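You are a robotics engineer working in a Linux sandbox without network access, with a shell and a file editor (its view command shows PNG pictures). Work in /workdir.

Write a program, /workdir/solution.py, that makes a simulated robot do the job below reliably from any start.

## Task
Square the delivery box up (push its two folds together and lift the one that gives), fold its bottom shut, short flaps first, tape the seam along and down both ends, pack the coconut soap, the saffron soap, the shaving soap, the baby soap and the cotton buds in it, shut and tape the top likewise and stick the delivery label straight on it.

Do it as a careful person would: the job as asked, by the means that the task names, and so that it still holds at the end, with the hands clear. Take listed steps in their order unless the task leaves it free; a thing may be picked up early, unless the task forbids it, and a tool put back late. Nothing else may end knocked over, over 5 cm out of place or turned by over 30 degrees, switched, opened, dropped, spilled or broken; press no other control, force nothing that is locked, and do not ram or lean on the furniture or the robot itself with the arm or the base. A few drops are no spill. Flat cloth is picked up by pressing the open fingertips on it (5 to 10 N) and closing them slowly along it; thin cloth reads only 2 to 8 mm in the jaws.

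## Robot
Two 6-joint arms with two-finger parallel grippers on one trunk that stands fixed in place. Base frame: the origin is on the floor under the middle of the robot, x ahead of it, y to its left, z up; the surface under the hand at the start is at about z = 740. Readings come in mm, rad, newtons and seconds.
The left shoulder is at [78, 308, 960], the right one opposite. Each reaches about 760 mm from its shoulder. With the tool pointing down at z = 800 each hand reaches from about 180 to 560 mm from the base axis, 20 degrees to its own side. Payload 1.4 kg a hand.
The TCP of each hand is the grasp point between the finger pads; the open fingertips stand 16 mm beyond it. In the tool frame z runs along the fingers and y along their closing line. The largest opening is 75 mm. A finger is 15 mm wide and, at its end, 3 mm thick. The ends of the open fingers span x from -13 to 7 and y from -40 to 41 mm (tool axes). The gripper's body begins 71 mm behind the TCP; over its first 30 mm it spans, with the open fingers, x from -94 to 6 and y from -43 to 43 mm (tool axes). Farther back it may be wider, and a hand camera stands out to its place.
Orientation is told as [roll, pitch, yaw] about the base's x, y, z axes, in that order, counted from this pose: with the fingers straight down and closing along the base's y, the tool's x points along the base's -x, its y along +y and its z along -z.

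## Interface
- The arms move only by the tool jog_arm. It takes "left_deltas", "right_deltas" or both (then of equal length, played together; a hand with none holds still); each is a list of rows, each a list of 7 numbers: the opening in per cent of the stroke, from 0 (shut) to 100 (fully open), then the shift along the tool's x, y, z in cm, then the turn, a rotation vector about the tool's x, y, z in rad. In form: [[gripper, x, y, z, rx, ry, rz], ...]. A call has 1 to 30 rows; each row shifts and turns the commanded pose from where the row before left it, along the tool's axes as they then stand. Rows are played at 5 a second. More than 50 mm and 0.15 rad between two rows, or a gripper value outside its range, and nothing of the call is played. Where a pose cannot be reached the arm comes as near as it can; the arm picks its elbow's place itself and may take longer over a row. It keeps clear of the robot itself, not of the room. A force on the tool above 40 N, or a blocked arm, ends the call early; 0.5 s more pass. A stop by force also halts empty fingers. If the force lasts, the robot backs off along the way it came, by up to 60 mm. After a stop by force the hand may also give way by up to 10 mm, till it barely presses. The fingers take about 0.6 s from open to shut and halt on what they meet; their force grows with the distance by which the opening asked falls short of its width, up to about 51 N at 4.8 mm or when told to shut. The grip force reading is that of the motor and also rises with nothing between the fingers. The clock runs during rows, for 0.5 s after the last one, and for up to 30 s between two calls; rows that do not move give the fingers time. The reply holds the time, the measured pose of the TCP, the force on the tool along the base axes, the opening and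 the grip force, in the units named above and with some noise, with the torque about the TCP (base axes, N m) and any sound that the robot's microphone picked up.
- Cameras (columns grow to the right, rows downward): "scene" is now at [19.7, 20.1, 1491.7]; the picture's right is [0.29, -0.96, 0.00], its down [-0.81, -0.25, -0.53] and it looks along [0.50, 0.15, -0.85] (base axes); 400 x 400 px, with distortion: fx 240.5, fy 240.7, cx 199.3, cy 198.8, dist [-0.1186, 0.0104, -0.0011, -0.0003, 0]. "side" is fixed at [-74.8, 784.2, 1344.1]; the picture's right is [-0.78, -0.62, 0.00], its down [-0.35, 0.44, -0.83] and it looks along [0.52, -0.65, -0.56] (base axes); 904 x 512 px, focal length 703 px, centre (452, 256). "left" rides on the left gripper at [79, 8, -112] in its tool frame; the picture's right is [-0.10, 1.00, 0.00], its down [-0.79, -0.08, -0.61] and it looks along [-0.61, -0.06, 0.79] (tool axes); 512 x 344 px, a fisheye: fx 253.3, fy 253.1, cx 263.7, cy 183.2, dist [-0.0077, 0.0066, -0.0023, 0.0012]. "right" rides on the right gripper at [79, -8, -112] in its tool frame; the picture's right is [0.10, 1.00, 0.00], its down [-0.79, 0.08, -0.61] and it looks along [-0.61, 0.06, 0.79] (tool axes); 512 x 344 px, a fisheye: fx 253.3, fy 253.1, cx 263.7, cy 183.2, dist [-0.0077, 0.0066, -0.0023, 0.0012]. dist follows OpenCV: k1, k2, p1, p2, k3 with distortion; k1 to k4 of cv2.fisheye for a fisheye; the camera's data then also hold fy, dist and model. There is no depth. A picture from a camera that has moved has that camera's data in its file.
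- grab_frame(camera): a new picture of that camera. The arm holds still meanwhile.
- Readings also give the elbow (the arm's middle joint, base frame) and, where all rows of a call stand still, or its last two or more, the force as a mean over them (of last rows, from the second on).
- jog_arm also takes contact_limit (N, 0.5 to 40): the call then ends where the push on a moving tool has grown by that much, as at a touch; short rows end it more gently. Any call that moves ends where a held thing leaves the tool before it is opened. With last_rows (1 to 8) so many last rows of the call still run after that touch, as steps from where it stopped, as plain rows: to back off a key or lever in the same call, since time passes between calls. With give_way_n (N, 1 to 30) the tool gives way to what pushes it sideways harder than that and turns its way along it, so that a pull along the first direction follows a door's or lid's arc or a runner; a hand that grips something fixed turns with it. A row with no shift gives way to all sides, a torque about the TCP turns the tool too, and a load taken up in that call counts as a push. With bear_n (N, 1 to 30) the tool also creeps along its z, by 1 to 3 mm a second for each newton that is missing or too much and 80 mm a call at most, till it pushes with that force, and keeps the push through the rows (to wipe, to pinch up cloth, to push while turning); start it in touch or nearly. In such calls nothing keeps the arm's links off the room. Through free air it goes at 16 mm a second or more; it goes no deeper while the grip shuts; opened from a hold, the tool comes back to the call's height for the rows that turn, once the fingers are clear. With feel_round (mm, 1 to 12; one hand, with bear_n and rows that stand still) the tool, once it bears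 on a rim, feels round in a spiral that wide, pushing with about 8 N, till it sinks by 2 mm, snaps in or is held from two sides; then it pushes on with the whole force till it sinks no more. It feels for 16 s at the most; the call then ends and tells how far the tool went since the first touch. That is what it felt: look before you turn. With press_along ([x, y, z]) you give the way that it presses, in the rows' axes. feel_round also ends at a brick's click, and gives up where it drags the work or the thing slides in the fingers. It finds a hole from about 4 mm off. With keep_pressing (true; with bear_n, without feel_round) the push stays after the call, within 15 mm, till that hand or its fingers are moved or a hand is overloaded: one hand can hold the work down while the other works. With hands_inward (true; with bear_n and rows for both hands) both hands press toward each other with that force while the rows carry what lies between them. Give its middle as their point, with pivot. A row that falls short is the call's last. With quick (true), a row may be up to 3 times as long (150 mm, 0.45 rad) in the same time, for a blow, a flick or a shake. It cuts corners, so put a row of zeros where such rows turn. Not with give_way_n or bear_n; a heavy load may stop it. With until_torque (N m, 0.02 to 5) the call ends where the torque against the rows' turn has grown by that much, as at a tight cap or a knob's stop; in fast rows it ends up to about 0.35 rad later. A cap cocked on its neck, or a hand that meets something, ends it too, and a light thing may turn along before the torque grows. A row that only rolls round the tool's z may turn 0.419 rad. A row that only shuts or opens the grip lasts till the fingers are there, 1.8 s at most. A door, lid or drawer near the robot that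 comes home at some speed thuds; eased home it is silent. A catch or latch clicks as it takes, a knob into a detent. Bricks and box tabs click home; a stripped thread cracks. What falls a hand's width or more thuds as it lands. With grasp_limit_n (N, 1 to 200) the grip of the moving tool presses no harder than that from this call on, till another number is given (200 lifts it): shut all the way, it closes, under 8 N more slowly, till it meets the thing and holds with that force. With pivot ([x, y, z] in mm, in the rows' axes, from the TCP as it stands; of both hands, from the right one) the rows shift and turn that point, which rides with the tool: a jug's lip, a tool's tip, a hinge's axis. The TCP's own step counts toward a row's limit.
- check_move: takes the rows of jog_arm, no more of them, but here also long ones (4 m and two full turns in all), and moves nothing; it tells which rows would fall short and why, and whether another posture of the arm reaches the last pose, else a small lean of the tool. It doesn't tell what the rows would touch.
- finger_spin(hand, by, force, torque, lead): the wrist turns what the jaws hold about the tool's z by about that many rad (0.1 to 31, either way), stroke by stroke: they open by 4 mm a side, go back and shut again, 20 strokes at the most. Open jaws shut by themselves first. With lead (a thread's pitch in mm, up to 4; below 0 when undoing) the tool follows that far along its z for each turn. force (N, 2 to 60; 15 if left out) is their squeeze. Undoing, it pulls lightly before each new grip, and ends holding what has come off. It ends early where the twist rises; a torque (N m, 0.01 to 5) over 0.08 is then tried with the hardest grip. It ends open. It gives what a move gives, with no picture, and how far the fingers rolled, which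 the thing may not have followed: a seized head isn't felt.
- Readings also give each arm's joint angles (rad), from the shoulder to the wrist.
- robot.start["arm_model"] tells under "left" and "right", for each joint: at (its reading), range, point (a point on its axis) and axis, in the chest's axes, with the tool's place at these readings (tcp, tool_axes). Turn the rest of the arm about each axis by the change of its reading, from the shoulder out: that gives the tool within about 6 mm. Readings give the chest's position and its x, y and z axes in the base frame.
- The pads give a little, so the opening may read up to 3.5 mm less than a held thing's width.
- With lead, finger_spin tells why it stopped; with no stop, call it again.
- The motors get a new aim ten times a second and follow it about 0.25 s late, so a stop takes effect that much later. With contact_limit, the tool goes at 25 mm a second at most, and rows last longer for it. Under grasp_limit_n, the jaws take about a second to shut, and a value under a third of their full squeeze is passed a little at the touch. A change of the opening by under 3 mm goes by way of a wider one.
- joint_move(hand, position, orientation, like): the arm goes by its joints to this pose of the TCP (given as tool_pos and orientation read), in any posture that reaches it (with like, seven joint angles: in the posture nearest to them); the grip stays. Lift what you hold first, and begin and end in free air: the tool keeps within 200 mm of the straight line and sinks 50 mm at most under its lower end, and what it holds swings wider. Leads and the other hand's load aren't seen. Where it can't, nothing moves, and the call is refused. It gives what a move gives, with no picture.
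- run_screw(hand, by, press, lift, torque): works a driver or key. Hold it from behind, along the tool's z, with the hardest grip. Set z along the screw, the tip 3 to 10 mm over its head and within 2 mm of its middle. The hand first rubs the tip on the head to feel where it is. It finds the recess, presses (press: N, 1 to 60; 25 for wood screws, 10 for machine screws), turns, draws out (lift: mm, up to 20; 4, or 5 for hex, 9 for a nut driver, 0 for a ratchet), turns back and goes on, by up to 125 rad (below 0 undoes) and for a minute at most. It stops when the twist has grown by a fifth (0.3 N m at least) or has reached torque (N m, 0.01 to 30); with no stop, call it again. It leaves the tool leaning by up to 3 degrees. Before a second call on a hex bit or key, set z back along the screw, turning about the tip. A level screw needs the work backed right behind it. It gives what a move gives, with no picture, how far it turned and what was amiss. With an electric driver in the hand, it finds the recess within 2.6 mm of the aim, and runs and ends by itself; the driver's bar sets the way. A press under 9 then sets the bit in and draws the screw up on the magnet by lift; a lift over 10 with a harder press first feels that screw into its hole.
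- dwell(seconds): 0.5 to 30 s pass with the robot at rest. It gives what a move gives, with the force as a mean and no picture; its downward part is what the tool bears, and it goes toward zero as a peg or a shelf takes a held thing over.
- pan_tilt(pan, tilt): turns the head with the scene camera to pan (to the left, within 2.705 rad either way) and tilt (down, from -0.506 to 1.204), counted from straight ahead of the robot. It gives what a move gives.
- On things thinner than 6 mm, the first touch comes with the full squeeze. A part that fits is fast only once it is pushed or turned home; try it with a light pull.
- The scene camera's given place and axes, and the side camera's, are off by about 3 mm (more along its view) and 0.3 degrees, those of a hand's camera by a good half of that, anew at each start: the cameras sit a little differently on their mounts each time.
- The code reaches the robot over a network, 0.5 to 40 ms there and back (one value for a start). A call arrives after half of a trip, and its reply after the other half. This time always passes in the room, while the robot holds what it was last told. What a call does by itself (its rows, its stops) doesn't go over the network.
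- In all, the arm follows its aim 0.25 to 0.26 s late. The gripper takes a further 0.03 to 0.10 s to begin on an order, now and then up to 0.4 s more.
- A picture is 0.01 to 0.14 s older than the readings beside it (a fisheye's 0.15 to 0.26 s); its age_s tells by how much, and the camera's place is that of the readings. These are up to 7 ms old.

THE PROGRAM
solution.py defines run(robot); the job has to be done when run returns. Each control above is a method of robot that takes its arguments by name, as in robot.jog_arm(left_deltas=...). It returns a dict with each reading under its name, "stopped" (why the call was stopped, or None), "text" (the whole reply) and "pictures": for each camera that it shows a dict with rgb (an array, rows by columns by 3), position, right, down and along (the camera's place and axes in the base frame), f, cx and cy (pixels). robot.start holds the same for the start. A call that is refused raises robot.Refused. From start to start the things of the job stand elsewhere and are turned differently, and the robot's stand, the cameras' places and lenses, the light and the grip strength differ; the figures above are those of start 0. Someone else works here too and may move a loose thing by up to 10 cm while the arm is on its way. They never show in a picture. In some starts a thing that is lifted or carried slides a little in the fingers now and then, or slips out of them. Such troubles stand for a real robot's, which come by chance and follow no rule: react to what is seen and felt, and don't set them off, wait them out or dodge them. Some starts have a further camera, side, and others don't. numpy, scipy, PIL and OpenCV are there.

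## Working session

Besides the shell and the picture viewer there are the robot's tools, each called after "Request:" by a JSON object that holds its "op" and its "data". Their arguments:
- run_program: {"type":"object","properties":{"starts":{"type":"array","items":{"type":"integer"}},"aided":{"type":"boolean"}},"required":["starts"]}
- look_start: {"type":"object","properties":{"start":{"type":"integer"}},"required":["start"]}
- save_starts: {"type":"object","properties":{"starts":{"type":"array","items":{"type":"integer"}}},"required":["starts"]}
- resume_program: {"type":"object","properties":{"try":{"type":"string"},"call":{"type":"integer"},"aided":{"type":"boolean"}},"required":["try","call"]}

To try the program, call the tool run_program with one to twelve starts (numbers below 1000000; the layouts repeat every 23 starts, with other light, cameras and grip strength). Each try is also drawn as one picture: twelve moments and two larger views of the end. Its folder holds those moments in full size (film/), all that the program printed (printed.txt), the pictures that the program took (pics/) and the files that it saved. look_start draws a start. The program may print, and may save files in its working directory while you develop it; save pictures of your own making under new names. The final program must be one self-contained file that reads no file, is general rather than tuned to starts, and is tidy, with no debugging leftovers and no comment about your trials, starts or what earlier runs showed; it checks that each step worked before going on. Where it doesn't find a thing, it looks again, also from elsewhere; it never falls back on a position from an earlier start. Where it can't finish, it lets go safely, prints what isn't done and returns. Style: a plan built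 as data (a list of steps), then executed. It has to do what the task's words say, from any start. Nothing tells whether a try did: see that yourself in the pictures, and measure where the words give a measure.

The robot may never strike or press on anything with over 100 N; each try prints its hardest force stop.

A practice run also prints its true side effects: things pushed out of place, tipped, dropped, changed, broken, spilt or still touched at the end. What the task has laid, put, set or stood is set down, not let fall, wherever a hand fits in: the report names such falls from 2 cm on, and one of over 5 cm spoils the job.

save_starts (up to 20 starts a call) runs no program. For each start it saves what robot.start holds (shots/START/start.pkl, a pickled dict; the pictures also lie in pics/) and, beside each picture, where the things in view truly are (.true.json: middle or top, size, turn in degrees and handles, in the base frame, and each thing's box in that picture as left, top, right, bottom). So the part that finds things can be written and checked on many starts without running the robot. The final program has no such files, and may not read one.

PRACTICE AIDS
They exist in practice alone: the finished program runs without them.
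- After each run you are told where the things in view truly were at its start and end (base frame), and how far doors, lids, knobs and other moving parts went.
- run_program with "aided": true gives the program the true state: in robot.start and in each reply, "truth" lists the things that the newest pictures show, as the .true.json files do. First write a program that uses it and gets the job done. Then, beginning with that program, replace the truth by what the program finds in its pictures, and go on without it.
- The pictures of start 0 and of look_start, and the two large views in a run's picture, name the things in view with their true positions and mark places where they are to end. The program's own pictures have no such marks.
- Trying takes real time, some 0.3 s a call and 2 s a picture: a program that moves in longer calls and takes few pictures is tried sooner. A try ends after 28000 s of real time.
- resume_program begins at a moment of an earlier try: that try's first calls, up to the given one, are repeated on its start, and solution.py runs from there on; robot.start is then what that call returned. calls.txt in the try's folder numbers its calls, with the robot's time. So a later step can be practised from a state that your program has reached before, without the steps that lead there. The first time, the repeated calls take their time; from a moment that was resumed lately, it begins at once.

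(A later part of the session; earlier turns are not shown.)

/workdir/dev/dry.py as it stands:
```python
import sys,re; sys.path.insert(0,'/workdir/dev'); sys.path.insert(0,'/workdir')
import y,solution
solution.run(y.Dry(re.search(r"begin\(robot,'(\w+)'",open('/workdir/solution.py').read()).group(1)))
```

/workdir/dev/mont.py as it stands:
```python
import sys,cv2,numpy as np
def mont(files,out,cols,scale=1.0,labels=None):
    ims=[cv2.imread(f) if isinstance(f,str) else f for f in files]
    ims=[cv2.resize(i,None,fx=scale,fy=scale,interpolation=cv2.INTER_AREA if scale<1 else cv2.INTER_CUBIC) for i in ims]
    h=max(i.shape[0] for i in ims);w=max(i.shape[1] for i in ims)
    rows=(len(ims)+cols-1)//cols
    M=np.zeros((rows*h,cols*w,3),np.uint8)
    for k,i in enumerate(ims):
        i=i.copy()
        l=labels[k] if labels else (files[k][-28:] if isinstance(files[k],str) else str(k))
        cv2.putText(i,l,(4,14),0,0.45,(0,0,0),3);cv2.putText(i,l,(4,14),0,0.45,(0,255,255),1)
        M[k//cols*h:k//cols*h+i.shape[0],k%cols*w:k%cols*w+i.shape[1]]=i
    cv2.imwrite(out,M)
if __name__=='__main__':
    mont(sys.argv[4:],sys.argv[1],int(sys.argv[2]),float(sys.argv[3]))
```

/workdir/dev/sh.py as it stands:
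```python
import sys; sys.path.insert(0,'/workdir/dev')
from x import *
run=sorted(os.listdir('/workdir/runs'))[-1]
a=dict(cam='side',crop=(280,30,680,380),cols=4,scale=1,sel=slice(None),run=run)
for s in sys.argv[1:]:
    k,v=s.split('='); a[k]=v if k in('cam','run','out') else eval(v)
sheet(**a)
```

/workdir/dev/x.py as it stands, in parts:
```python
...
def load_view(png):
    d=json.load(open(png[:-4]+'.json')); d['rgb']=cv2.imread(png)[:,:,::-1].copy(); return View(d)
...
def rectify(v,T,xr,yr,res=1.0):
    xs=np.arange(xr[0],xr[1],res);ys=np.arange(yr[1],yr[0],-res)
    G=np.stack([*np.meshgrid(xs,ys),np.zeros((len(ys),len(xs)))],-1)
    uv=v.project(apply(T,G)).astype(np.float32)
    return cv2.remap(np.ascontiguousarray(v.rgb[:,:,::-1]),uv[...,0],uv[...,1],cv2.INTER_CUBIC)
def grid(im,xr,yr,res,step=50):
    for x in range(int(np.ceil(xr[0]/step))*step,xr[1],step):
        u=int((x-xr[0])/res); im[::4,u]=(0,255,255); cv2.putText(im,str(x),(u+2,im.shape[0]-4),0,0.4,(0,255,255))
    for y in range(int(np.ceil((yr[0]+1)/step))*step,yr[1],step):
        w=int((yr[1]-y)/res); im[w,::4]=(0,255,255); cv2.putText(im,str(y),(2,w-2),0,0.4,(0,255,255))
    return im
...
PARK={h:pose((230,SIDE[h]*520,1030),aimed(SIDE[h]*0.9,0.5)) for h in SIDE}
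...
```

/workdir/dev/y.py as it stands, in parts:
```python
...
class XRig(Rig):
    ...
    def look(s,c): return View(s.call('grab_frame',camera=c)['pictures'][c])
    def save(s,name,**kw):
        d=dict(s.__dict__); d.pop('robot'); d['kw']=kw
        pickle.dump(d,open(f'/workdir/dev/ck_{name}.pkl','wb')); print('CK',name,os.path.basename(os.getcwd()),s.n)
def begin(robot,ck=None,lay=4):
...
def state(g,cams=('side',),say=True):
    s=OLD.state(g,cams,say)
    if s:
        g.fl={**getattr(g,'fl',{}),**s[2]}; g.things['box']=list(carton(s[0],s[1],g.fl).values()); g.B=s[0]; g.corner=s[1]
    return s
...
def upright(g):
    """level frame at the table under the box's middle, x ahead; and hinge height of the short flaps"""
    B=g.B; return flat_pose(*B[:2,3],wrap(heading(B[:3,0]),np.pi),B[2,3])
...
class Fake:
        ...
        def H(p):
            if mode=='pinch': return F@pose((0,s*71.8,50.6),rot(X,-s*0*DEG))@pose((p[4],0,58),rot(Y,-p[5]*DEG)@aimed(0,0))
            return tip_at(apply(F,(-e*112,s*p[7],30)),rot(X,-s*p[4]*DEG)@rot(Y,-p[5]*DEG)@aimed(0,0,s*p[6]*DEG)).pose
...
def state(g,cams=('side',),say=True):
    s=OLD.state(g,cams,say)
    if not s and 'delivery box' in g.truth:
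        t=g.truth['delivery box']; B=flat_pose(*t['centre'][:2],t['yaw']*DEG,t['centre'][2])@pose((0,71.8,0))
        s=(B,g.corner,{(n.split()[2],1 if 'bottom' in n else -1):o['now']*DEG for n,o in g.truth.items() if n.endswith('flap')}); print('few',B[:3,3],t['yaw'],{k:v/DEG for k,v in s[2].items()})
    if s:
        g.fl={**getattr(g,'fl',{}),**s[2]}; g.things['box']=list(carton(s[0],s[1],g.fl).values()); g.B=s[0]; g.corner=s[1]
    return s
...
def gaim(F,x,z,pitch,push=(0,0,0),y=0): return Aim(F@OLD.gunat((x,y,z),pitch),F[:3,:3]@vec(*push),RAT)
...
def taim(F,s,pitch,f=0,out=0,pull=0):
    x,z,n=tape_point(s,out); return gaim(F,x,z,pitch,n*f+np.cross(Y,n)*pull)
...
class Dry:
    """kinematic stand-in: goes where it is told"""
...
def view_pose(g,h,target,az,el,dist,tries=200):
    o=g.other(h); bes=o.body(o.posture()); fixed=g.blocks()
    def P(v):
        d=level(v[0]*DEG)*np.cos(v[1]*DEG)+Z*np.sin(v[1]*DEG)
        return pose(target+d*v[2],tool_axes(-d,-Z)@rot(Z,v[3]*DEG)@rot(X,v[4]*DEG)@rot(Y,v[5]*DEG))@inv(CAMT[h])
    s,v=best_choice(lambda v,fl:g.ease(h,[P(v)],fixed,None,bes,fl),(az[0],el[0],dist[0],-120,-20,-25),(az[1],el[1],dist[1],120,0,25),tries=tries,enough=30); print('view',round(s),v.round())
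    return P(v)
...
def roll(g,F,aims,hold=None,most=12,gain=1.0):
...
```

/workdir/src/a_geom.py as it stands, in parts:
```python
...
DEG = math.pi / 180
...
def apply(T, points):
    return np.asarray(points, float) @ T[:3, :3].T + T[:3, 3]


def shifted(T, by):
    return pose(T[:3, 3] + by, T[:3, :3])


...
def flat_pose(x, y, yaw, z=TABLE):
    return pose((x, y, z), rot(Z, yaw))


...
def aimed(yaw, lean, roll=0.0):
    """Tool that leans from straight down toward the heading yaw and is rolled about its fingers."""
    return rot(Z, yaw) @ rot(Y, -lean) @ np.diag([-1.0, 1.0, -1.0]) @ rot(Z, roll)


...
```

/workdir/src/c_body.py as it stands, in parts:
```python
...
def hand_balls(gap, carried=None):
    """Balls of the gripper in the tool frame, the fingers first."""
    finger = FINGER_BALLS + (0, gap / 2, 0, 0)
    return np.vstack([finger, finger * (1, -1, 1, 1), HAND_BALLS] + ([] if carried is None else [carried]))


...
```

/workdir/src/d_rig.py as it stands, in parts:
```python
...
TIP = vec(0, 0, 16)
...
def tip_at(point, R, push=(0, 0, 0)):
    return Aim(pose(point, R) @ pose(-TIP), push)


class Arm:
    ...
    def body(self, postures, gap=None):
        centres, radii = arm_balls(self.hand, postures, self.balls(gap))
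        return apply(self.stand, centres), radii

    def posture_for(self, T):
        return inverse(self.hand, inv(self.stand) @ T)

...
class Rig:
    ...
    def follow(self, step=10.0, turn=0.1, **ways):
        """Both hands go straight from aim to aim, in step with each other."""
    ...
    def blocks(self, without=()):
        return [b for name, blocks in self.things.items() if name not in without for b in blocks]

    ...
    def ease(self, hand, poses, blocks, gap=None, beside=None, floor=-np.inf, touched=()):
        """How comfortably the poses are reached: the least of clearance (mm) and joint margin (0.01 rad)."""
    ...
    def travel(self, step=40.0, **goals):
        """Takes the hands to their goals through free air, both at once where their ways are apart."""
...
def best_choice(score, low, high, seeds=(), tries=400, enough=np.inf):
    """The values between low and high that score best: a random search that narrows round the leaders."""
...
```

View /workdir/view/a.jpg

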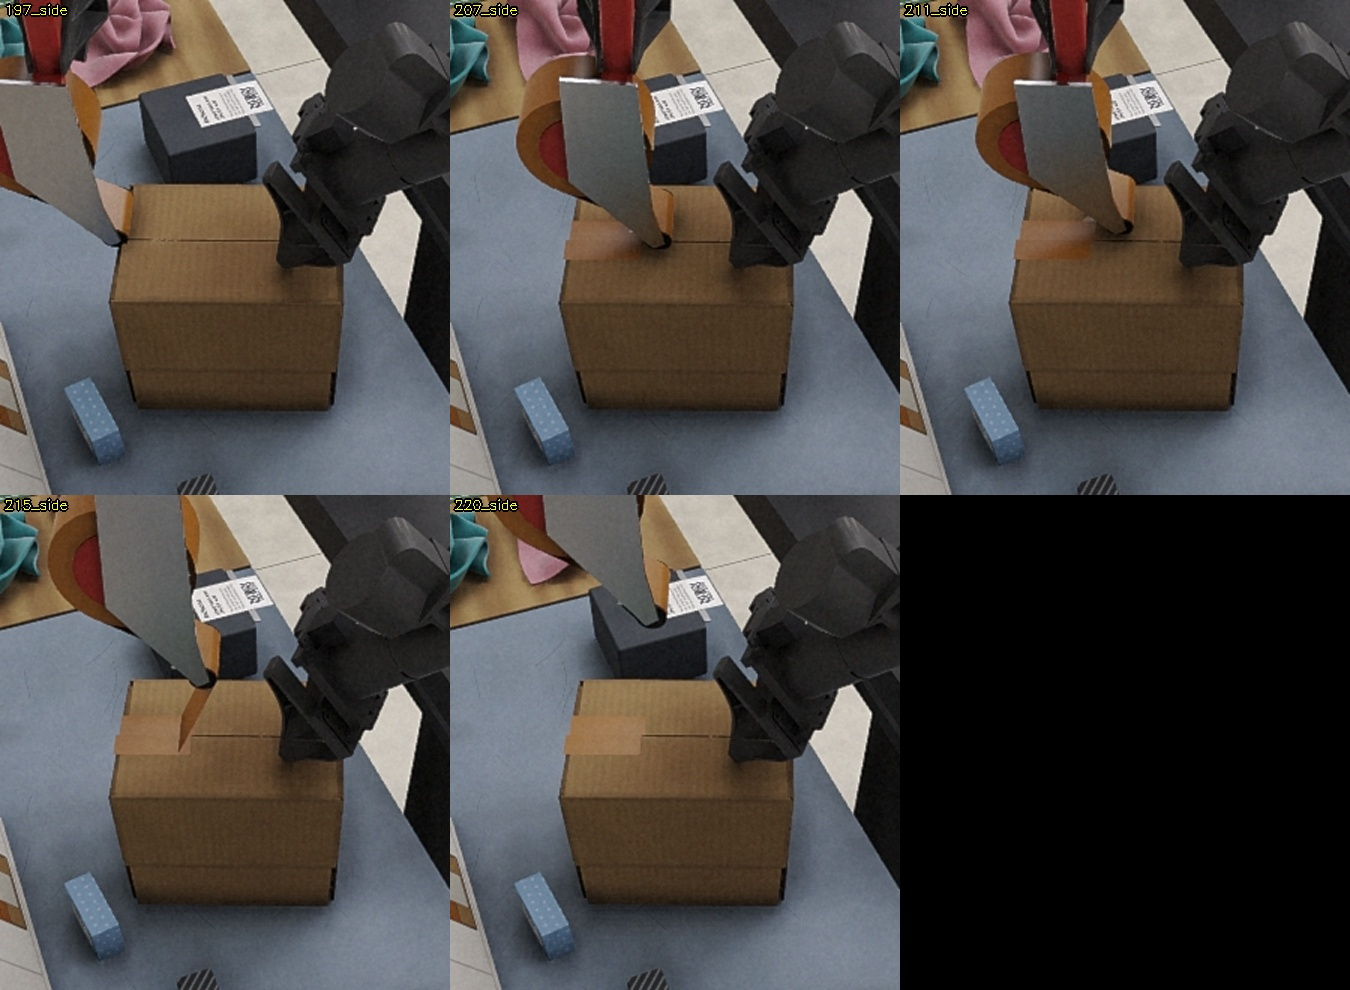

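```bash
cd /workdir; head -12 runs/040_start4/printed.txt; grep -l -E "rip|snap" runs/*/printed.txt; grep -E "heard" runs/03*/printed.txt | head; cat > solution.py <<'EOF'
import sys; sys.path.insert(0,'/workdir/dev')
from y import *
def run(robot):
    g=begin(robot,'top'); cams=('side','scene'); F=upright(g); H=g.kw['H']
    g.follow(left=[H.pose,shifted(H.pose,Z*30)]); state(g,cams)
    g.travel(left=PARK['left']); g.save('free')
    roll(g,F,[taim(F,s,np.interp(s,(-20,100),(85,45)),4) for s in range(-10,101,10)]); state(g,cams); g.save('near')
    F=upright(g); H=tip_at(apply(F,(60,0,57)),F[:3,:3]@aimed(-40*DEG,40*DEG)@rot(Z,0)); g.arms['left'].opening=0
    g.travel(left=shifted(H.pose,Z*20)); g.follow(left=H); H.push=-Z*20; g.follow(left=H); state(g,cams); g.save('near2',H=H)
    roll(g,F,[taim(F,s,45,3) for s in (104,109,114,119,124,130,140,150,160,170)],H); state(g,cams); g.save('down',H=H)
    roll(g,F,[taim(F,170,45,0,o) for o in (0,10,30)],H); state(g,cams)
EOF
python3 dev/dry.py | grep -v want
```

```text
    want [131.  -0.   6.] is [130.   0.   7.] [ 0.1 -0.3  0.8] L [-56.   5.  54.] [  1.  -1. -21.]
    want [131.  -0.   6.] is [131.  -1.   7.] [ 0.1 -0.3  0.6] L [-57.   4.  53.] [  0.  -0. -20.]
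    want [116.  -0.   6.] is [114.  -6.   0.] [-2.7  0.   0.3] L [-53.   5.  55.] [  2.   0. -19.]
    want [116.  -0.  16.] is [115.  -7.   2.] [-2.7 -1.5  1.6] L [-53.   5.  55.] [  2.  -0. -19.]
    want [116.  -0.  26.] is [115.  -7.  19.] [-2.8 -1.3  1.5] L [-53.   9.  55.] [  2.   1. -19.]
    want [116.  -0.  36.] is [115.  -7.  27.] [-2.7 -1.5  1.6] L [-53.   7.  55.] [  2.   1. -19.]
    want [116.  -0.  46.] is [114.  -6.  37.] [-2.8 -1.7  2.1] L [-53.   8.  55.] [  3.   1. -19.]
    want [116.  -0.  52.] is [112.  -4.  53.] [-2.4 -1.1  1.1] L [-53.   9.  55.] [  3.   1. -20.]
    want [115.  -0.  57.] is [108.  -3.  56.] [-2.7 -1.1 -0.1] L [-52.   8.  55.] [  2.   0. -18.]
    want [113.  -0.  61.] is [108.  -5.  55.] [-2.8 -1.3 -0.9] L [-52.   9.  55.] [  2.   0. -19.]
    want [109.   0.  64.] is [104.  -9.  58.] [-2.9  0.2 -2.5] L [-52.   9.  55.] [  2.   0. -19.]
    want [104.  -0.  65.] is [104.  -7.  59.] [-2.8  1.3 -3.3] L [-53.   8.  55.] [  2.  -1. -19.]
runs/033_start4/printed.txt
runs/039_start4/printed.txt
runs/040_start4/printed.txt
runs/039_start4/printed.txt:! 154 jog_arm ['heard: snap']
```

Request:
{"op": "resume_program", "data": {"try": "040_start4", "call": 168, "aided": true}}

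```text
start 4: the program crashed; ended at 315 s after 24 calls; force stops 0; side effects: order carton back bottom is still touched; order gun is still touched; picture: runs/041_start4/film.png
truly, at the start (base frame, mm): delivery box middle [410.0, 200.0, 742.0], turned -90.0 degrees; coconut soap middle [316.0, 441.0, 766.0], turned 145.0 degrees; delivery box inside top [365.0, 200.0, 813.0], turned -90.0 degrees; saffron soap middle [543.0, 493.0, 766.0], turned 148.0 degrees; shaving soap middle [514.0, 339.0, 760.0], turned 90.0 degrees; baby soap middle [582.0, 207.0, 764.0], turned 98.0 degrees; cotton buds middle [578.0, 395.0, 762.0], turned -89.0 degrees; delivery label middle [313.0, -135.0, 815.0], turned -90.0 degrees; delivery box back bottom flap middle [324.0, 60.0, 751.0], turned to 0.0 degrees (shut 90.0, open 0.0); label feeder middle [351.0, -135.0, 777.0], turned -90.0 degrees; delivery box back wall middle [410.0, 60.0, 751.0], turned to 178.0 degrees (shut 90.0, open 0.0); delivery box front bottom flap middle [324.0, 200.0, 742.0], turned to 0.0 degrees (shut 90.0, open 0.0); delivery box left bottom flap middle [328.0, 230.0, 748.0], turned to 0.0 degrees (shut 90.0, open 0.0); delivery box back top flap middle [496.0, 60.0, 751.0], turned to 0.0 degrees (shut 90.0, open 0.0); delivery box left wall middle [410.0, 230.0, 748.0], turned to 2.0 degrees (shut 90.0, open 0.0); display hook middle [352.0, 542.0, 751.0], turned -87.0 degrees
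truly, at the end (base frame, mm): delivery box middle [389.0, 98.0, 861.0], turned -22.0 degrees; coconut soap middle [316.0, 441.0, 766.0], turned 145.0 degrees; delivery box inside top [416.0, 165.0, 906.0], turned -22.0 degrees; saffron soap middle [543.0, 493.0, 766.0], turned 148.0 degrees; shaving soap middle [514.0, 339.0, 760.0], turned 90.0 degrees; baby soap middle [582.0, 207.0, 764.0], turned 98.0 degrees; cotton buds middle [578.0, 395.0, 762.0], turned -89.0 degrees; delivery label middle [313.0, -135.0, 815.0], turned -90.0 degrees; delivery box right bottom flap middle [479.0, 140.0, 908.0], turned to 90.0 degrees (shut 90.0, open 0.0); delivery box back bottom flap middle [433.0, 197.0, 912.0], turned to 90.4 degrees (shut 90.0, open 0.0); delivery box front bottom flap middle [402.0, 131.0, 912.0], turned to 90.3 degrees (shut 90.0, open 0.0); red tape gun middle [291.0, 208.0, 1058.0], turned -31.0 degrees; delivery box right wall middle [512.0, 126.0, 861.0], turned to 88.7 degrees (shut 90.0, open 0.0); delivery box back wall middle [446.0, 230.0, 861.0], turned to 91.3 degrees (shut 90.0, open 0.0); delivery box left bottom flap middle [356.0, 189.0, 908.0], turned to 90.1 degrees (shut 90.0, open 0.0); delivery box left wall middle [323.0, 203.0, 861.0], turned to 88.7 degrees (shut 90.0, open 0.0)
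truly, parts that move: delivery box back bottom flap turns from 90 (shut) to 0 (open) degrees: 0 at the start, 0 to 90.4 on the way, 90.4 at the end; delivery box back wall turns from 90 (shut) to 0 (open) degrees: 178 at the start, 91.3 to 178 on the way, 91.3 at the end; delivery box front bottom flap turns from 90 (shut) to 0 (open) degrees: 0 at the start, 0 to 90.4 on the way, 90.3 at the end; delivery box left bottom flap turns from 90 (shut) to 0 (open) degrees: 0 at the start, 0 to 90.1 on the way, 90.1 at the end; delivery box back top flap turns from 90 (shut) to 0 (open) degrees: 0 at the start, 0 to 0 on the way, 0 at the end; delivery box left wall turns from 90 (shut) to 0 (open) degrees: 2 at the start, 2 to 88.7 on the way, 88.7 at the end; delivery box right bottom flap turns from 90 (shut) to 0 (open) degrees: 89.5 at the start, 89.5 to 90.2 on the way, 90 at the end; delivery box left top flap turns from 90 (shut) to 0 (open) degrees: 0 at the start, 0 to 0 on the way, 0 at the end
64.] [-0.2 -0.1 -4.1]
! 175 jog_arm ['heard: rip']
    want [-10.   0.  65.] is [-8. -0. 64.] [-0.3 -0.3 -3.9]
! 176 jog_arm ['heard: rip']
    want [-20.   0.  65.] is [-20.  -2.  64.] [-0.3  0.3 -4.4]
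    want [-30.   0.  65.] is [-31.   1.  64.] [-0.2 -0.4 -3.7]
! 178 jog_arm ['heard: rip']
    want [-40.   0.  65.] is [-39.  -1.  65.] [-0.3 -0.2 -4.2]
    want [-50.   0.  65.] is [-50.  -1.  64.] [-0.1  0.2 -4.3]
! 180 jog_arm ['heard: rip']
    want [-60.  -0.  65.] is [-60.  -2.  65.] [ 0.2  0.6 -4.3]
    want [-70.  -0.  65.] is [-72.  -4.  64.] [ 1.   2.3 -5.2]
    want [-80.   0.  65.] is [-79.  -2.  65.] [ 1.1  2.7 -4.3]
    want [-90.  -0.  65.] is [-89.  -1.  64.] [ 0.9  1.8 -3.5]
    want [-100.   -0.   65.] is [-97.  -2.  64.] [ 0.6  1.4 -3.8]
186 box [417. 164. 861.] x [ 0.93 -0.38 -0.  ] z [0. 0. 1.] c 88.7 bb=90 fb=90 lb=90 lt=0
CK near 041_start4 186
! 187 jog_arm ['the left upper arm leant on something, up to 9 N', 'heard: rip']
! 188 jog_arm ['the left upper arm leant on something, up to 9 N']
! 189 jog_arm ['the left upper arm leant on something, up to 10 N']
191 box [418. 164. 861.] x [ 0.93 -0.38 -0.  ] z [-0. -0.  1.] c 88.7 bb=90 fb=90 lb=90 rb=90
CK near2 041_start4 191
! 192 jog_arm ['left hand out of reach, approached as far as the arm can: row 2 (row 2: the arm would meet the other arm; short by 7.0 mm and 0.035 rad)', 'right hand out of reach, approached as far as the arm can: row 2 (row 2: the arm would meet the other arm; short by 15.0 mm and 0.052 rad)', 'the left upper arm leant on something, up to 11 N']
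Traceback (most recent call last):
  File "solution.py", line 10, in run
    roll(g,F,[taim(F,s,45,3) for s in (104,109,114,119,124,130,140,150,160,170)],H); state(g,cams); g.save('down',H=H)
    ~~~~^^^^^^^^^^^^^^^^^^^^^^^^^^^^^^^^^^^^^^^^^^^^^^^^^^^^^^^^^^^^^^^^^^^^^^^^^^^
  File "/workdir/dev/y.py", line 318, in roll
    g.follow(6,**w)
    ~~~~~~~~^^^^^^^
  File "/workdir/src/d_rig.py", line 168, in follow
    self.play({hand: track[1:] for hand, track in tracks.items()})
    ~~~~~~~~~^^^^^^^^^^^^^^^^^^^^^^^^^^^^^^^^^^^^^^^^^^^^^^^^^^^^^
  File "/workdir/src/d_rig.py", line 151, in play
    raise Stopped(reply["stopped"] or "a hand could not go all the way")
d_rig.Stopped: a hand could not go all the way
```

```bash
cd /workdir; python3 dev/sh.py 'crop=(270,0,630,330)' cols=3 scale=1.3; python3 dev/sh.py cam=scene 'crop=(90,90,290,290)' cols=3 scale=2 out=view/b.jpg
```

```text
(no output)
```

View /workdir/view/a.jpg

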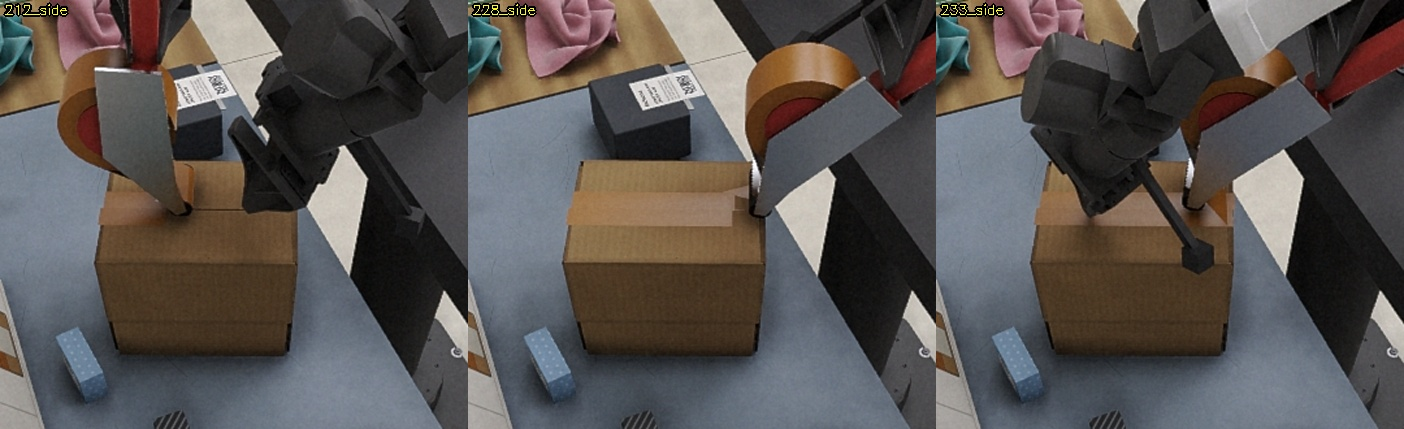

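```bash
cd /workdir
cat >> dev/y.py <<'EOF'
def plan_hold2(g,F,ways):
    r=g.arms['right']; bes=r.body(np.array([r.posture_for(w.pose)[0] for w in ways]),25); bes=(bes[0],np.tile(bes[1],len(ways))); fixed=g.blocks(['box'])
    H=lambda p,z=0,f=(0,0,0):tip_at(apply(F,(p[0],p[3],52.4+z+7*np.sin(p[2]*DEG))),F[:3,:3]@aimed(p[1]*DEG,p[2]*DEG,p[4]*DEG),F[:3,:3]@vec(*f))
    s,v=best_choice(lambda p,fl:g.ease('left',[H(p),H(p,40)],fixed,0,bes,fl),(0,-110,10,0,-90),(70,10,50,30,90),tries=300); print('hold',round(s),v.round())
    return lambda *a:H(v,*a)
EOF
cat > solution.py <<'EOF'
import sys; sys.path.insert(0,'/workdir/dev')
from y import *
def run(robot):
    g=begin(robot,'near'); cams=('side','scene'); F=upright(g)
    P=plan_hold2(g,F,[taim(F,s,45) for s in (100,124,175)]); g.arms['left'].opening=0
    g.travel(left=P(25)); H=P(0,(0,0,-22)); g.follow(left=[P(0),H]); state(g,cams); g.save('near2',H=H)
    roll(g,F,[taim(F,s,45,2) for s in (104,109,114,119,124)]+[taim(F,s,45,1) for s in (130,140,150,160,170,175)],H); state(g,cams)
    roll(g,F,[taim(F,s,45,1) for s in (160,140,130)]+[taim(F,s,45,3) for s in (130,140,150,160,170,180,190)],H); state(g,cams); g.save('down',H=H)
    roll(g,F,[taim(F,190,45,0,o) for o in (0,10,30)],H); state(g,cams)
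    g.follow(right=gaim(F,-150,100,45),left=[P(0),P(30)]); g.travel(left=PARK['left']); g.travel(right=gaim(F,-50,150,60,y=-200)); state(g,cams)
    g.save('taped'); g.arms['left'].opening=75
    for e,az in ((-1,(130,200)),(1,(0,45))):
        g.travel(left=view_pose(g,'left',apply(F,(104*e,0,10)),az,(15,60),(170,260),600)); g.look('left')
EOF
python3 dev/dry.py | grep -v want
```

```text
hold -7 [ 39. -32.  46.  30.  48.]
view 35 [172.  48. 219. 104.  -4. -25.]
view 12 [ 40.  60. 218. -61.  -5. -25.]
```

```bash
cd /workdir; cat >> dev/y.py <<'EOF'
def plan_hook(g,F,ways,tries=400,say=True):
    r=g.arms['right']; bes=r.body(np.array([r.posture_for(w.pose)[0] for w in ways]),25); bes=(bes[0],np.tile(bes[1],len(ways))); fixed=g.blocks(['box'])
    HB=hand_balls(0)
    def H(p,out=0,f=0):
        R=aimed(p[0]*DEG,p[1]*DEG,p[2]*DEG); c=(HB[:,:3]-TIP)@R.T+(0,8,30); on=(c[:,2]-HB[:,3]<58)&(c[:,1]-HB[:,3]<80); d=(HB[:,3]-c[:,0])[on]
        return tip_at(apply(F,(103.6+out+d.max(),8,30)),F[:3,:3]@R,-F[:3,0]*f),d.max()-(HB[:,3]-c[:,0])[HB[:,2]>0].max()
    def score(p,fl):
        A,bad=H(p); return min(g.ease('left',[A,H(p,15)[0]],fixed,0,bes,fl),60-20*bad)
    s,v=best_choice(score,(-150,0,-170),(-40,70,170),tries=tries)
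    if say: print('hook',round(s),v.round())
    return (lambda *a:H(v,*a)[0]),s
EOF
sed -i 's/P=plan_hold2(g,F,\[taim(F,s,45) for s in (100,124,175)\])/P,_=plan_hook(g,F,[taim(F,s,45) for s in (100,124,175)])/; s/g.travel(left=P(25)); H=P(0,(0,0,-22)); g.follow(left=\[P(0),H\])/g.travel(left=P(15)); H=P(0); g.follow(left=H)/' solution.py; python3 dev/dry.py | grep -v want
cat > /tmp/t.py <<'EOF'
import sys; sys.path.insert(0,'/workdir/dev')
from y import *
g=begin(Dry('near'),'near'); g.things.pop('stuff'); g.things.pop('box')
for zc in (861,794):
  for x,y in ((400,150),(400,50),(400,-50),(480,150),(480,50),(480,-50),(540,50)):
    o=[]
    for psi in (20,0,-20,-40,-60,-80):
        F=flat_pose(x,y,psi*DEG,zc); W=[taim(F,s,47) for s in (100,124,170)]
        a=g.ease('right',W,g.blocks(),25); b=max(g.ease('right',[taim(F,s,p) for s in (-170,-104)],g.blocks(),25) for p in (50,60,70,85))
        o.append(f"{psi}: {b:4.0f}{a:4.0f}{plan_hook(g,F,W,150,False)[1]:4.0f}")
    print(zc,x,y,' | '.join(o))
EOF
python3 /tmp/t.py
```

```text
hook -38 [ -82.   31. -158.]
861 400 150 20:   25  48  49 | 0:   66  52  10 | -20:   75  32 -24 | -40:   77  18 -53 | -60:   79  -6 -35 | -80:   75 -96 -49
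861 400 50 20:    7  18  60 | 0:   47  28  11 | -20:   77  38 -32 | -40:   80  29 -53 | -60:   75  34 -49 | -80:   77  -2 -36
861 400 -50 20: -136 -94  60 | 0:   21   8 -18 | -20:   61  22 -52 | -40:   79  33 -84 | -60:   61  48 -84 | -80:   60  45 -78
861 480 150 20:   17  30  -3 | 0:   56  60 -40 | -20:   70  70 -65 | -40:   72  56 -62 | -60:   75 -22 -46 | -80:   77-116 -66
861 480 50 20:    0   3   7 | 0:   38  44 -42 | -20:   74  59 -79 | -40:   77  70 -87 | -60:   79  64 -84 | -80:   80 -26 -61
861 480 -50 20: -159-100  -9 | 0:   17  24 -57 | -20:   58  34-109 | -40:   79  60-121 | -60:   80  73-121 | -80:   76  59-117
861 540 50 20:  -66-158 -37 | 0:   34  57 -86 | -20:   70  61-116 | -40:   73  74-121 | -60:   75  48-117 | -80:   78 -49-102
794 400 150 20:   25  18  57 | 0:   54  10  24 | -20:   53  -9 -20 | -40:   53 -15 -57 | -60:   53   2 -56 | -80:   54 -83 -63
794 400 50 20:    7   8  58 | 0:   43  10  24 | -20:   52  -9 -22 | -40:   51 -15 -49 | -60:   48   2 -64 | -80:   48  13 -71
794 400 -50 20: -113 -65  55 | 0:   22 -14   1 | -20:   50  -9 -43 | -40:   50 -15 -75 | -60:   45   2 -75 | -80:   37  42 -65
794 480 150 20:   17  26   8 | 0:   54  30 -32 | -20:   54  34 -53 | -40:   54  47 -79 | -60:   54  -8 -82 | -80:   54-104 -62
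794 480 50 20:    0   3   7 | 0:   38  17 -35 | -20:   53  27 -70 | -40:   53  47 -75 | -60:   52  54 -72 | -80:   53 -11 -72
794 480 -50 20: -158 -75 -13 | 0:   17  10 -52 | -20:   53  15-100 | -40:   52  28-110 | -60:   51  49-110 | -80:   47  54-109
794 540 50 20:  -58-161 -34 | 0:   34  24 -77 | -20:   54  32-106 | -40:   54  52-108 | -60:   54  54-103 | -80:   54 -36 -86Traceback (most recent call last):
  File "/workdir/dev/dry.py", line 3, in <module>
    solution.run(y.Dry(re.search(r"begin\(robot,'(\w+)'",open('/workdir/solution.py').read()).group(1)))
    ~~~~~~~~~~~~^^^^^^^^^^^^^^^^^^^^^^^^^^^^^^^^^^^^^^^^^^^^^^^^^^^^^^^^^^^^^^^^^^^^^^^^^^^^^^^^^^^^^^^^
  File "/workdir/solution.py", line 6, in run
    g.travel(left=P(15)); H=P(0); g.follow(left=H); state(g,cams); g.save('near2',H=H)
    ~~~~~~~~^^^^^^^^^^^^
  File "/workdir/src/d_rig.py", line 264, in travel
    raise Trouble(f"the {hand} hand cannot reach its goal")
d_rig.Trouble: the left hand cannot reach its goal
```

```bash
cd /workdir; cat > solution.py <<'EOF'
import sys; sys.path.insert(0,'/workdir/dev')
from y import *
def run(robot):
    g=begin(robot,'near'); cams=('side','scene'); F=upright(g)
    g.follow(right=[taim(F,100,45),taim(F,100,45,0,40)]); g.travel(right=gaim(F,-50,150,60,y=-200))
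    P=lambda y:tip_at(apply(F,(-80,y,0)),F[:3,:3]@aimed(-70*DEG,35*DEG)); g.arms['left'].opening=0
    g.travel(left=P(100)); g.follow(6,left=[P(30),P(100)]); state(g,cams); F=upright(g)
    if 'truth' not in robot.start: F=flat_pose(405,140,0,861)
    g.arms['left'].opening=75; g.travel(left=view_pose(g,'left',apply(F,(104,0,10)),(0,50),(15,55),(170,260),600)); g.look('left')
    g.travel(left=PARK['left']); g.travel(right=taim(F,80,47,0,20))
    P=plan_hold2(g,F,[taim(F,s,47) for s in (80,124,175)]); g.arms['left'].opening=0
    g.travel(left=P(25)); H=P(0,(0,0,-22)); g.follow(left=[P(0),H]); state(g,cams); g.save('near2',H=H)
    roll(g,F,[taim(F,s,47,2) for s in (80,90,100,104,109,114,119,124)]+[taim(F,s,47,1) for s in (130,140,150,160,170,175)],H); state(g,cams)
    roll(g,F,[taim(F,s,47,1) for s in (160,140,130)]+[taim(F,s,47,3) for s in (130,140,150,160,170,180)],H); state(g,cams); g.save('down',H=H)
    roll(g,F,[taim(F,180,47,0,o) for o in (0,10,30)],H); state(g,cams)
    g.follow(right=gaim(F,-150,100,47),left=[P(0),P(30)]); g.travel(left=PARK['left']); g.travel(right=gaim(F,-50,150,60,y=-200)); state(g,cams)
    g.save('taped'); g.arms['left'].opening=75
    g.travel(left=view_pose(g,'left',apply(F,(-104,0,10)),(130,200),(15,60),(170,260),600)); g.look('left')
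EOF
python3 dev/dry.py | grep -v want
```

```text
view 15 [ 50.  52. 228. -53.  -5. -25.]
hold 61 [ 48. -78.  50.   7. -55.]
view 58 [140.  59. 250.  77. -10. -13.]
```

Request:
{"op": "resume_program", "data": {"try": "041_start4", "call": 186, "aided": true}}

```text
start 4: the program ran to its end; ended at 379 s after 54 calls; force stops 0; side effects: order gun is still touched; picture: runs/042_start4/film.png
truly, at the start (base frame, mm): delivery box middle [410.0, 200.0, 742.0], turned -90.0 degrees; coconut soap middle [316.0, 441.0, 766.0], turned 145.0 degrees; delivery box inside top [365.0, 200.0, 813.0], turned -90.0 degrees; saffron soap middle [543.0, 493.0, 766.0], turned 148.0 degrees; shaving soap middle [514.0, 339.0, 760.0], turned 90.0 degrees; baby soap middle [582.0, 207.0, 764.0], turned 98.0 degrees; cotton buds middle [578.0, 395.0, 762.0], turned -89.0 degrees; delivery label middle [313.0, -135.0, 815.0], turned -90.0 degrees; delivery box back bottom flap middle [324.0, 60.0, 751.0], turned to 0.0 degrees (shut 90.0, open 0.0); label feeder middle [351.0, -135.0, 777.0], turned -90.0 degrees; delivery box back wall middle [410.0, 60.0, 751.0], turned to 178.0 degrees (shut 90.0, open 0.0); delivery box front bottom flap middle [324.0, 200.0, 742.0], turned to 0.0 degrees (shut 90.0, open 0.0); delivery box left bottom flap middle [328.0, 230.0, 748.0], turned to 0.0 degrees (shut 90.0, open 0.0); delivery box back top flap middle [496.0, 60.0, 751.0], turned to 0.0 degrees (shut 90.0, open 0.0); delivery box left wall middle [410.0, 230.0, 748.0], turned to 2.0 degrees (shut 90.0, open 0.0); display hook middle [352.0, 542.0, 751.0], turned -87.0 degrees
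truly, at the end (base frame, mm): delivery box middle [395.0, 58.0, 861.0], turned -11.0 degrees; coconut soap middle [316.0, 441.0, 766.0], turned 145.0 degrees; delivery box inside top [409.0, 129.0, 906.0], turned -11.0 degrees; saffron soap middle [543.0, 493.0, 766.0], turned 148.0 degrees; shaving soap middle [514.0, 339.0, 760.0], turned 90.0 degrees; baby soap middle [582.0, 207.0, 764.0], turned 98.0 degrees; cotton buds middle [578.0, 395.0, 762.0], turned -89.0 degrees; delivery label middle [313.0, -135.0, 815.0], turned -90.0 degrees; red tape gun middle [296.0, -54.0, 1158.0], turned -17.0 degrees; delivery box left bottom flap middle [345.0, 141.0, 908.0], turned to 90.0 degrees (shut 90.0, open 0.0); delivery box left wall middle [310.0, 148.0, 861.0], turned to 88.7 degrees (shut 90.0, open 0.0); delivery box front bottom flap middle [402.0, 93.0, 912.0], turned to 90.0 degrees (shut 90.0, open 0.0); delivery box back bottom flap middle [419.0, 164.0, 912.0], turned to 90.3 degrees (shut 90.0, open 0.0); delivery box back wall middle [426.0, 199.0, 861.0], turned to 91.3 degrees (shut 90.0, open 0.0); delivery box left top flap middle [310.0, 148.0, 779.0], turned to 0.0 degrees (shut 90.0, open 0.0); delivery box right bottom flap middle [475.0, 117.0, 908.0], turned to 90.0 degrees (shut 90.0, open 0.0)
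truly, parts that move: delivery box back bottom flap turns from 90 (shut) to 0 (open) degrees: 0 at the start, 0 to 90.3 on the way, 90.3 at the end; delivery box back wall turns from 90 (shut) to 0 (open) degrees: 178 at the start, 91.3 to 178 on the way, 91.3 at the end; delivery box front bottom flap turns from 90 (shut) to 0 (open) degrees: 0 at the start, 0 to 90.4 on the way, 90 at the end; delivery box left bottom flap turns from 90 (shut) to 0 (open) degrees: 0 at the start, 0 to 90.1 on the way, 90 at the end; delivery box back top flap turns from 90 (shut) to 0 (open) degrees: 0 at the start, 0 to 1.4 on the way, 0.9 at the end; delivery box left wall turns from 90 (shut) to 0 (open) degrees: 2 at the start, 2 to 88.7 on the way, 88.7 at the end; delivery box right bottom flap turns from 90 (shut) to 0 (open) degrees: 90.2 at the start, 89.9 to 90.2 on the way, 90 at the end; delivery box left top flap turns from 90 (shut) to 0 (open) degrees: 0 at the start, 0 to 0 on the way, 0 at the end
7.   -4.   60.] [ 1.3  2.  -1.5] L [68. 36. 58.] [ -1.  -3. -23.]
    want [-116.   -0.   52.] is [-110.   -3.   56.] [ 1.8  2.8 -2.1] L [68. 35. 58.] [ -1.  -4. -23.]
    want [-116.   -0.   46.] is [-120.   -1.   42.] [ 1.1  2.3 -1.5] L [68. 34. 57.] [ -1.  -4. -22.]
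    want [-116.   -0.   36.] is [-120.    0.   36.] [ 1.4  2.8 -1.9] L [68. 34. 57.] [ -1.  -4. -22.]
    want [-116.   -0.   26.] is [-121.    2.   25.] [ 0.9  2.  -1.3] L [67. 34. 57.] [ -1.  -4. -22.]
    want [-116.   -0.   16.] is [-119.    0.   17.] [ 1.4  2.4 -1.8] L [68. 34. 57.] [ -1.  -3. -22.]
    want [-116.   -0.    6.] is [-120.    3.    4.] [ 0.5  1.1 -0.8] L [68. 34. 57.] [ -0.  -4. -22.]
    want [-116.   -0.    1.] is [-116.   -1.    1.] [ 0.9  1.4 -0.9] L [67. 35. 57.] [ -1.  -2. -23.]
217 box [410. 127. 861.] x [ 0.98 -0.19  0.  ] z [-0.  0.  1.] c 88.7 bb=90 fb=90 lb=90 rb=90 rt=1
    want [-116.   -0.   16.] is [-116.   -4.    9.] [ 0.4  0.8 -0.4] L [68. 34. 57.] [ -0.  -3. -22.]
    want [-116.   -0.   36.] is [-115.   -6.   29.] [ 0.6  0.3 -0.3] L [67. 34. 57.] [ -1.  -2. -22.]
    want [-116.   -0.   46.] is [-116.   -6.   37.] [ 0.4 -0.2  0.2] L [68. 34. 57.] [ -1.  -1. -22.]
    want [-116.   -0.   46.] is [-114.   -9.   39.] [ 3.2  1.1 -0.5] L [67. 36. 57.] [ -2.  -2. -23.]
    want [-116.   -0.   36.] is [-115.   -0.   42.] [ 4.   3.2 -2.4] L [67. 34. 57.] [ -2.  -3. -22.]
    want [-116.   -0.   26.] is [-115.   -4.   24.] [ 2.9  3.5 -2.6] L [65. 33. 56.] [ -2.  -4. -22.]
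    want [-116.   -0.   16.] is [-115.   -1.   16.] [ 2.6  3.3 -2.4] L [65. 33. 56.] [ -3.  -4. -22.]
    want [-116.   -0.    6.] is [-115.   -0.    7.] [ 2.6  2.9 -2.1] L [66. 32. 57.] [ -3.  -4. -22.]
    want [-116.   -0.   -4.] is [-115.    1.   -3.] [ 2.2  1.8 -1.4] L [67. 33. 58.] [ -2.  -4. -22.]
228 box [410. 126. 861.] x [ 0.98 -0.19  0.  ] z [-0.  0.  1.] c 88.7 bb=90 fb=90 lb=90 rb=90 rt=1
CK down 042_start4 228
    want [-116.   -0.   -4.] is [-115.    1.   -3.] [ 1.4  0.5 -0.7] L [67. 33. 57.] [ -2.  -3. -22.]
    want [-126.    0.   -4.] is [-119.   -6.   -7.] [ 0.4  0.4 -0.2] L [68. 34. 57.] [ -1.  -2. -22.]
    want [-146.    0.   -4.] is [-145.   -5.   -8.] [ 0.6  1.2 -0.8] L [68. 33. 57.] [  0.  -1. -22.]
233 box [410. 127. 861.] x [ 0.98 -0.19  0.  ] z [-0.  0.  1.] c 88.7 bb=90 fb=90 lb=90 rb=90 rt=1
! 236 jog_arm ['heard: snap']
238 box [410. 128. 861.] x [ 0.98 -0.2   0.  ] z [-0. -0.  1.] c 90.0 fb=90 lb=90
CK taped 042_start4 238
view 31 [172.  48. 219. 104.  -4. -25.]
```

```bash
cd /workdir; head -24 runs/042*/printed.txt; python3 - <<'EOF'
import sys; sys.path.insert(0,'dev')
from x import *
L=[cv2.imread(f) for f in sorted(glob.glob('runs/042*/pics/*left.png'))]
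S=[cv2.resize(cv2.imread(f)[40:270,330:670],None,fx=1.5,fy=1.5) for f in sorted(glob.glob('runs/042*/pics/*side.png'))][2:]
mont(L+S,'view/a.jpg',3)
EOF
```

```text
! 188 jog_arm ['heard: snap']
192 box [411. 131. 861.] x [ 0.98 -0.19 -0.  ] z [ 0. -0.  1.] c 88.7 bb=90 lb=90 rb=90 bt=1 lt=0
view 10 [ 41.  53. 201. -66. -13. -25.]
hold 46 [ 67. -69.  50.  30. -80.]
201 box [411. 131. 861.] x [ 0.98 -0.19  0.  ] z [-0.  0.  1.] c 88.7 bb=90 fb=90 lb=90 rb=90 rt=1
CK near2 042_start4 201
    want [-80.   0.  65.] is [-83.  -1.  63.] [ 1.2  1.8 -2.2] L [68. 36. 58.] [ -0.  -3. -23.]
    want [-90.   0.  65.] is [-88.  -1.  63.] [ 0.5  0.9 -1.2] L [67. 35. 58.] [ -0.  -3. -23.]
    want [-100.    0.   65.] is [-100.   -1.   63.] [-0.1 -0.  -1.4] L [67. 35. 58.] [  0.  -2. -23.]
! 205 jog_arm ['heard: rip']
    want [-104.    0.   65.] is [-115.   -9.   46.] [ 0.8  0.7 -1.4] L [68. 37. 57.] [  1.  -2. -23.]
    want [-109.    0.   64.] is [-115.  -12.   44.] [ 1.3  1.3 -0.9] L [68. 35. 57.] [ -0.  -2. -23.]
    want [-113.    0.   61.] is [-109.   -6.   55.] [ 1.1  1.4 -0.7] L [68. 35. 57.] [ -1.  -3. -23.]
    want [-115.    0.   57.] is [-107.   -4.   60.] [ 1.3  2.  -1.5] L [68. 36. 58.] [ -1.  -3. -23.]
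    want [-116.   -0.   52.] is [-110.   -3.   56.] [ 1.8  2.8 -2.1] L [68. 35. 58.] [ -1.  -4. -23.]
    want [-116.   -0.   46.] is [-120.   -1.   42.] [ 1.1  2.3 -1.5] L [68. 34. 57.] [ -1.  -4. -22.]
    want [-116.   -0.   36.] is [-120.    0.   36.] [ 1.4  2.8 -1.9] L [68. 34. 57.] [ -1.  -4. -22.]
    want [-116.   -0.   26.] is [-121.    2.   25.] [ 0.9  2.  -1.3] L [67. 34. 57.] [ -1.  -4. -22.]
    want [-116.   -0.   16.] is [-119.    0.   17.] [ 1.4  2.4 -1.8] L [68. 34. 57.] [ -1.  -3. -22.]
    want [-116.   -0.    6.] is [-120.    3.    4.] [ 0.5  1.1 -0.8] L [68. 34. 57.] [ -0.  -4. -22.]
    want [-116.   -0.    1.] is [-116.   -1.    1.] [ 0.9  1.4 -0.9] L [67. 35. 57.] [ -1.  -2. -23.]
217 box [410. 127. 861.] x [ 0.98 -0.19  0.  ] z [-0.  0.  1.] c 88.7 bb=90 fb=90 lb=90 rb=90 rt=1
    want [-116.   -0.   16.] is [-116.   -4.    9.] [ 0.4  0.8 -0.4] L [68. 34. 57.] [ -0.  -3. -22.]
    want [-116.   -0.   36.] is [-115.   -6.   29.] [ 0.6  0.3 -0.3] L [67. 34. 57.] [ -1.  -2. -22.]
```

View /workdir/view/a.jpg

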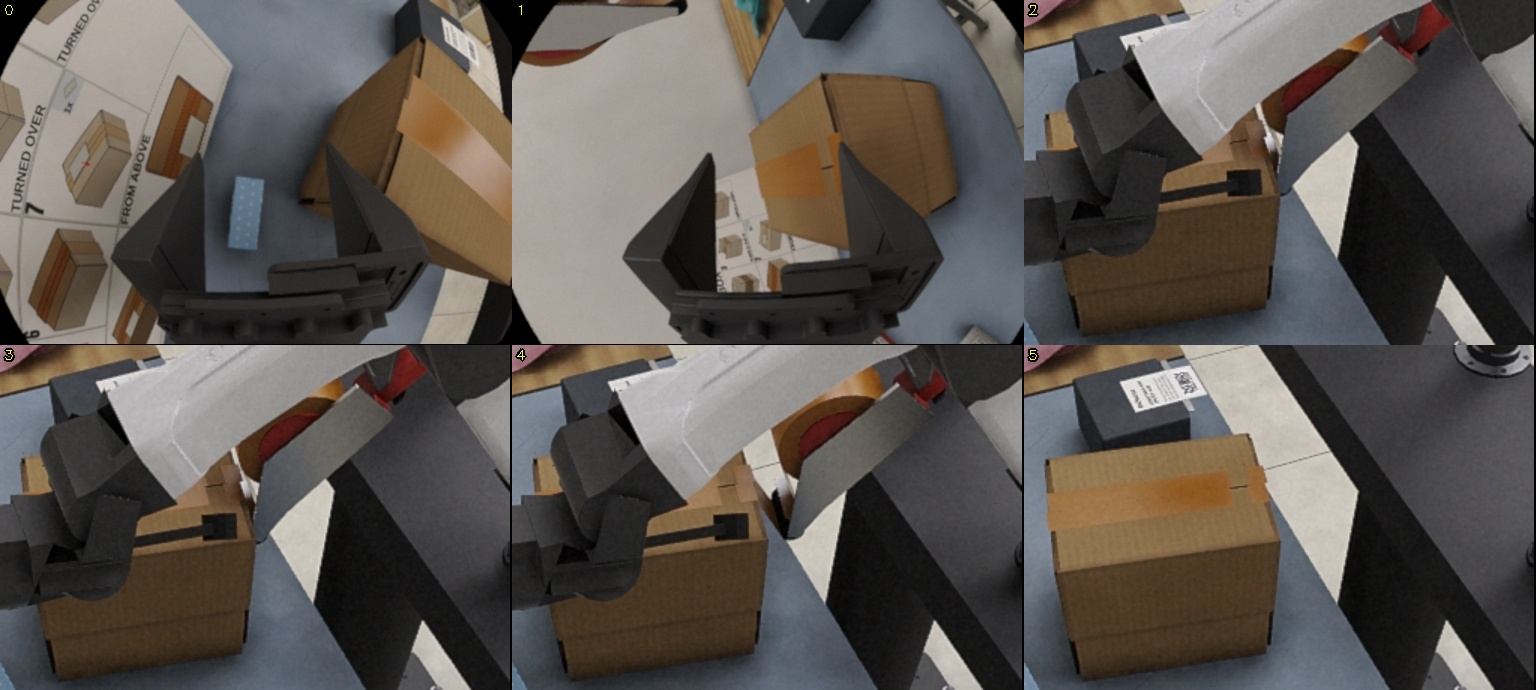

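```bash
cd /workdir; head -8 runs/041*/printed.txt; python3 - <<'EOF'
import sys; sys.path.insert(0,'dev')
from x import *
def R(f,F): return grid(rectify(load_view(f),F,(-130,130),(-50,50),0.35),(-130,130),(-50,50),0.35,20)
S=lambda r,c='side':sorted(glob.glob(f'runs/{r}*/pics/*{c}.png'))
F0=flat_pose(417.4,164,-22.4*DEG,913.5); F1=flat_pose(410,128,-11.3*DEG,913.5)
ims=[R(S('040')[0],F0),R(S('040')[1],F0),R(S('040')[3],F0),R(S('040')[4],F0),R(S('041')[1],F0),R(S('041')[2],F0),R(S('042')[0],flat_pose(411,131,-11*DEG,913.5)),R(S('042')[-1],F1)]
ims+=[cv2.resize(cv2.imread(S('042','left')[0])[60:155,280:512],None,fx=3,fy=3,interpolation=cv2.INTER_CUBIC),cv2.resize(cv2.imread(S('042','left')[1])[105:200,220:460],None,fx=3,fy=3,interpolation=cv2.INTER_CUBIC)]
mont(ims,'view/a.jpg',2)
EOF
```

```text
171 box [417. 164. 861.] x [ 0.93 -0.38 -0.  ] z [0. 0. 1.] c 88.7 bb=90 fb=90 lb=90 rb=90 lt=0
CK free 041_start4 172
! 173 jog_arm ['heard: rip']
    want [10. -0. 65.] is [ 3.  0. 64.] [-0.2 -0.4 -3.9]
    want [ 0.  0. 65.] is [-0. -1. 64.] [-0.2 -0.1 -4.1]
! 175 jog_arm ['heard: rip']
    want [-10.   0.  65.] is [-8. -0. 64.] [-0.3 -0.3 -3.9]
! 176 jog_arm ['heard: rip']
```

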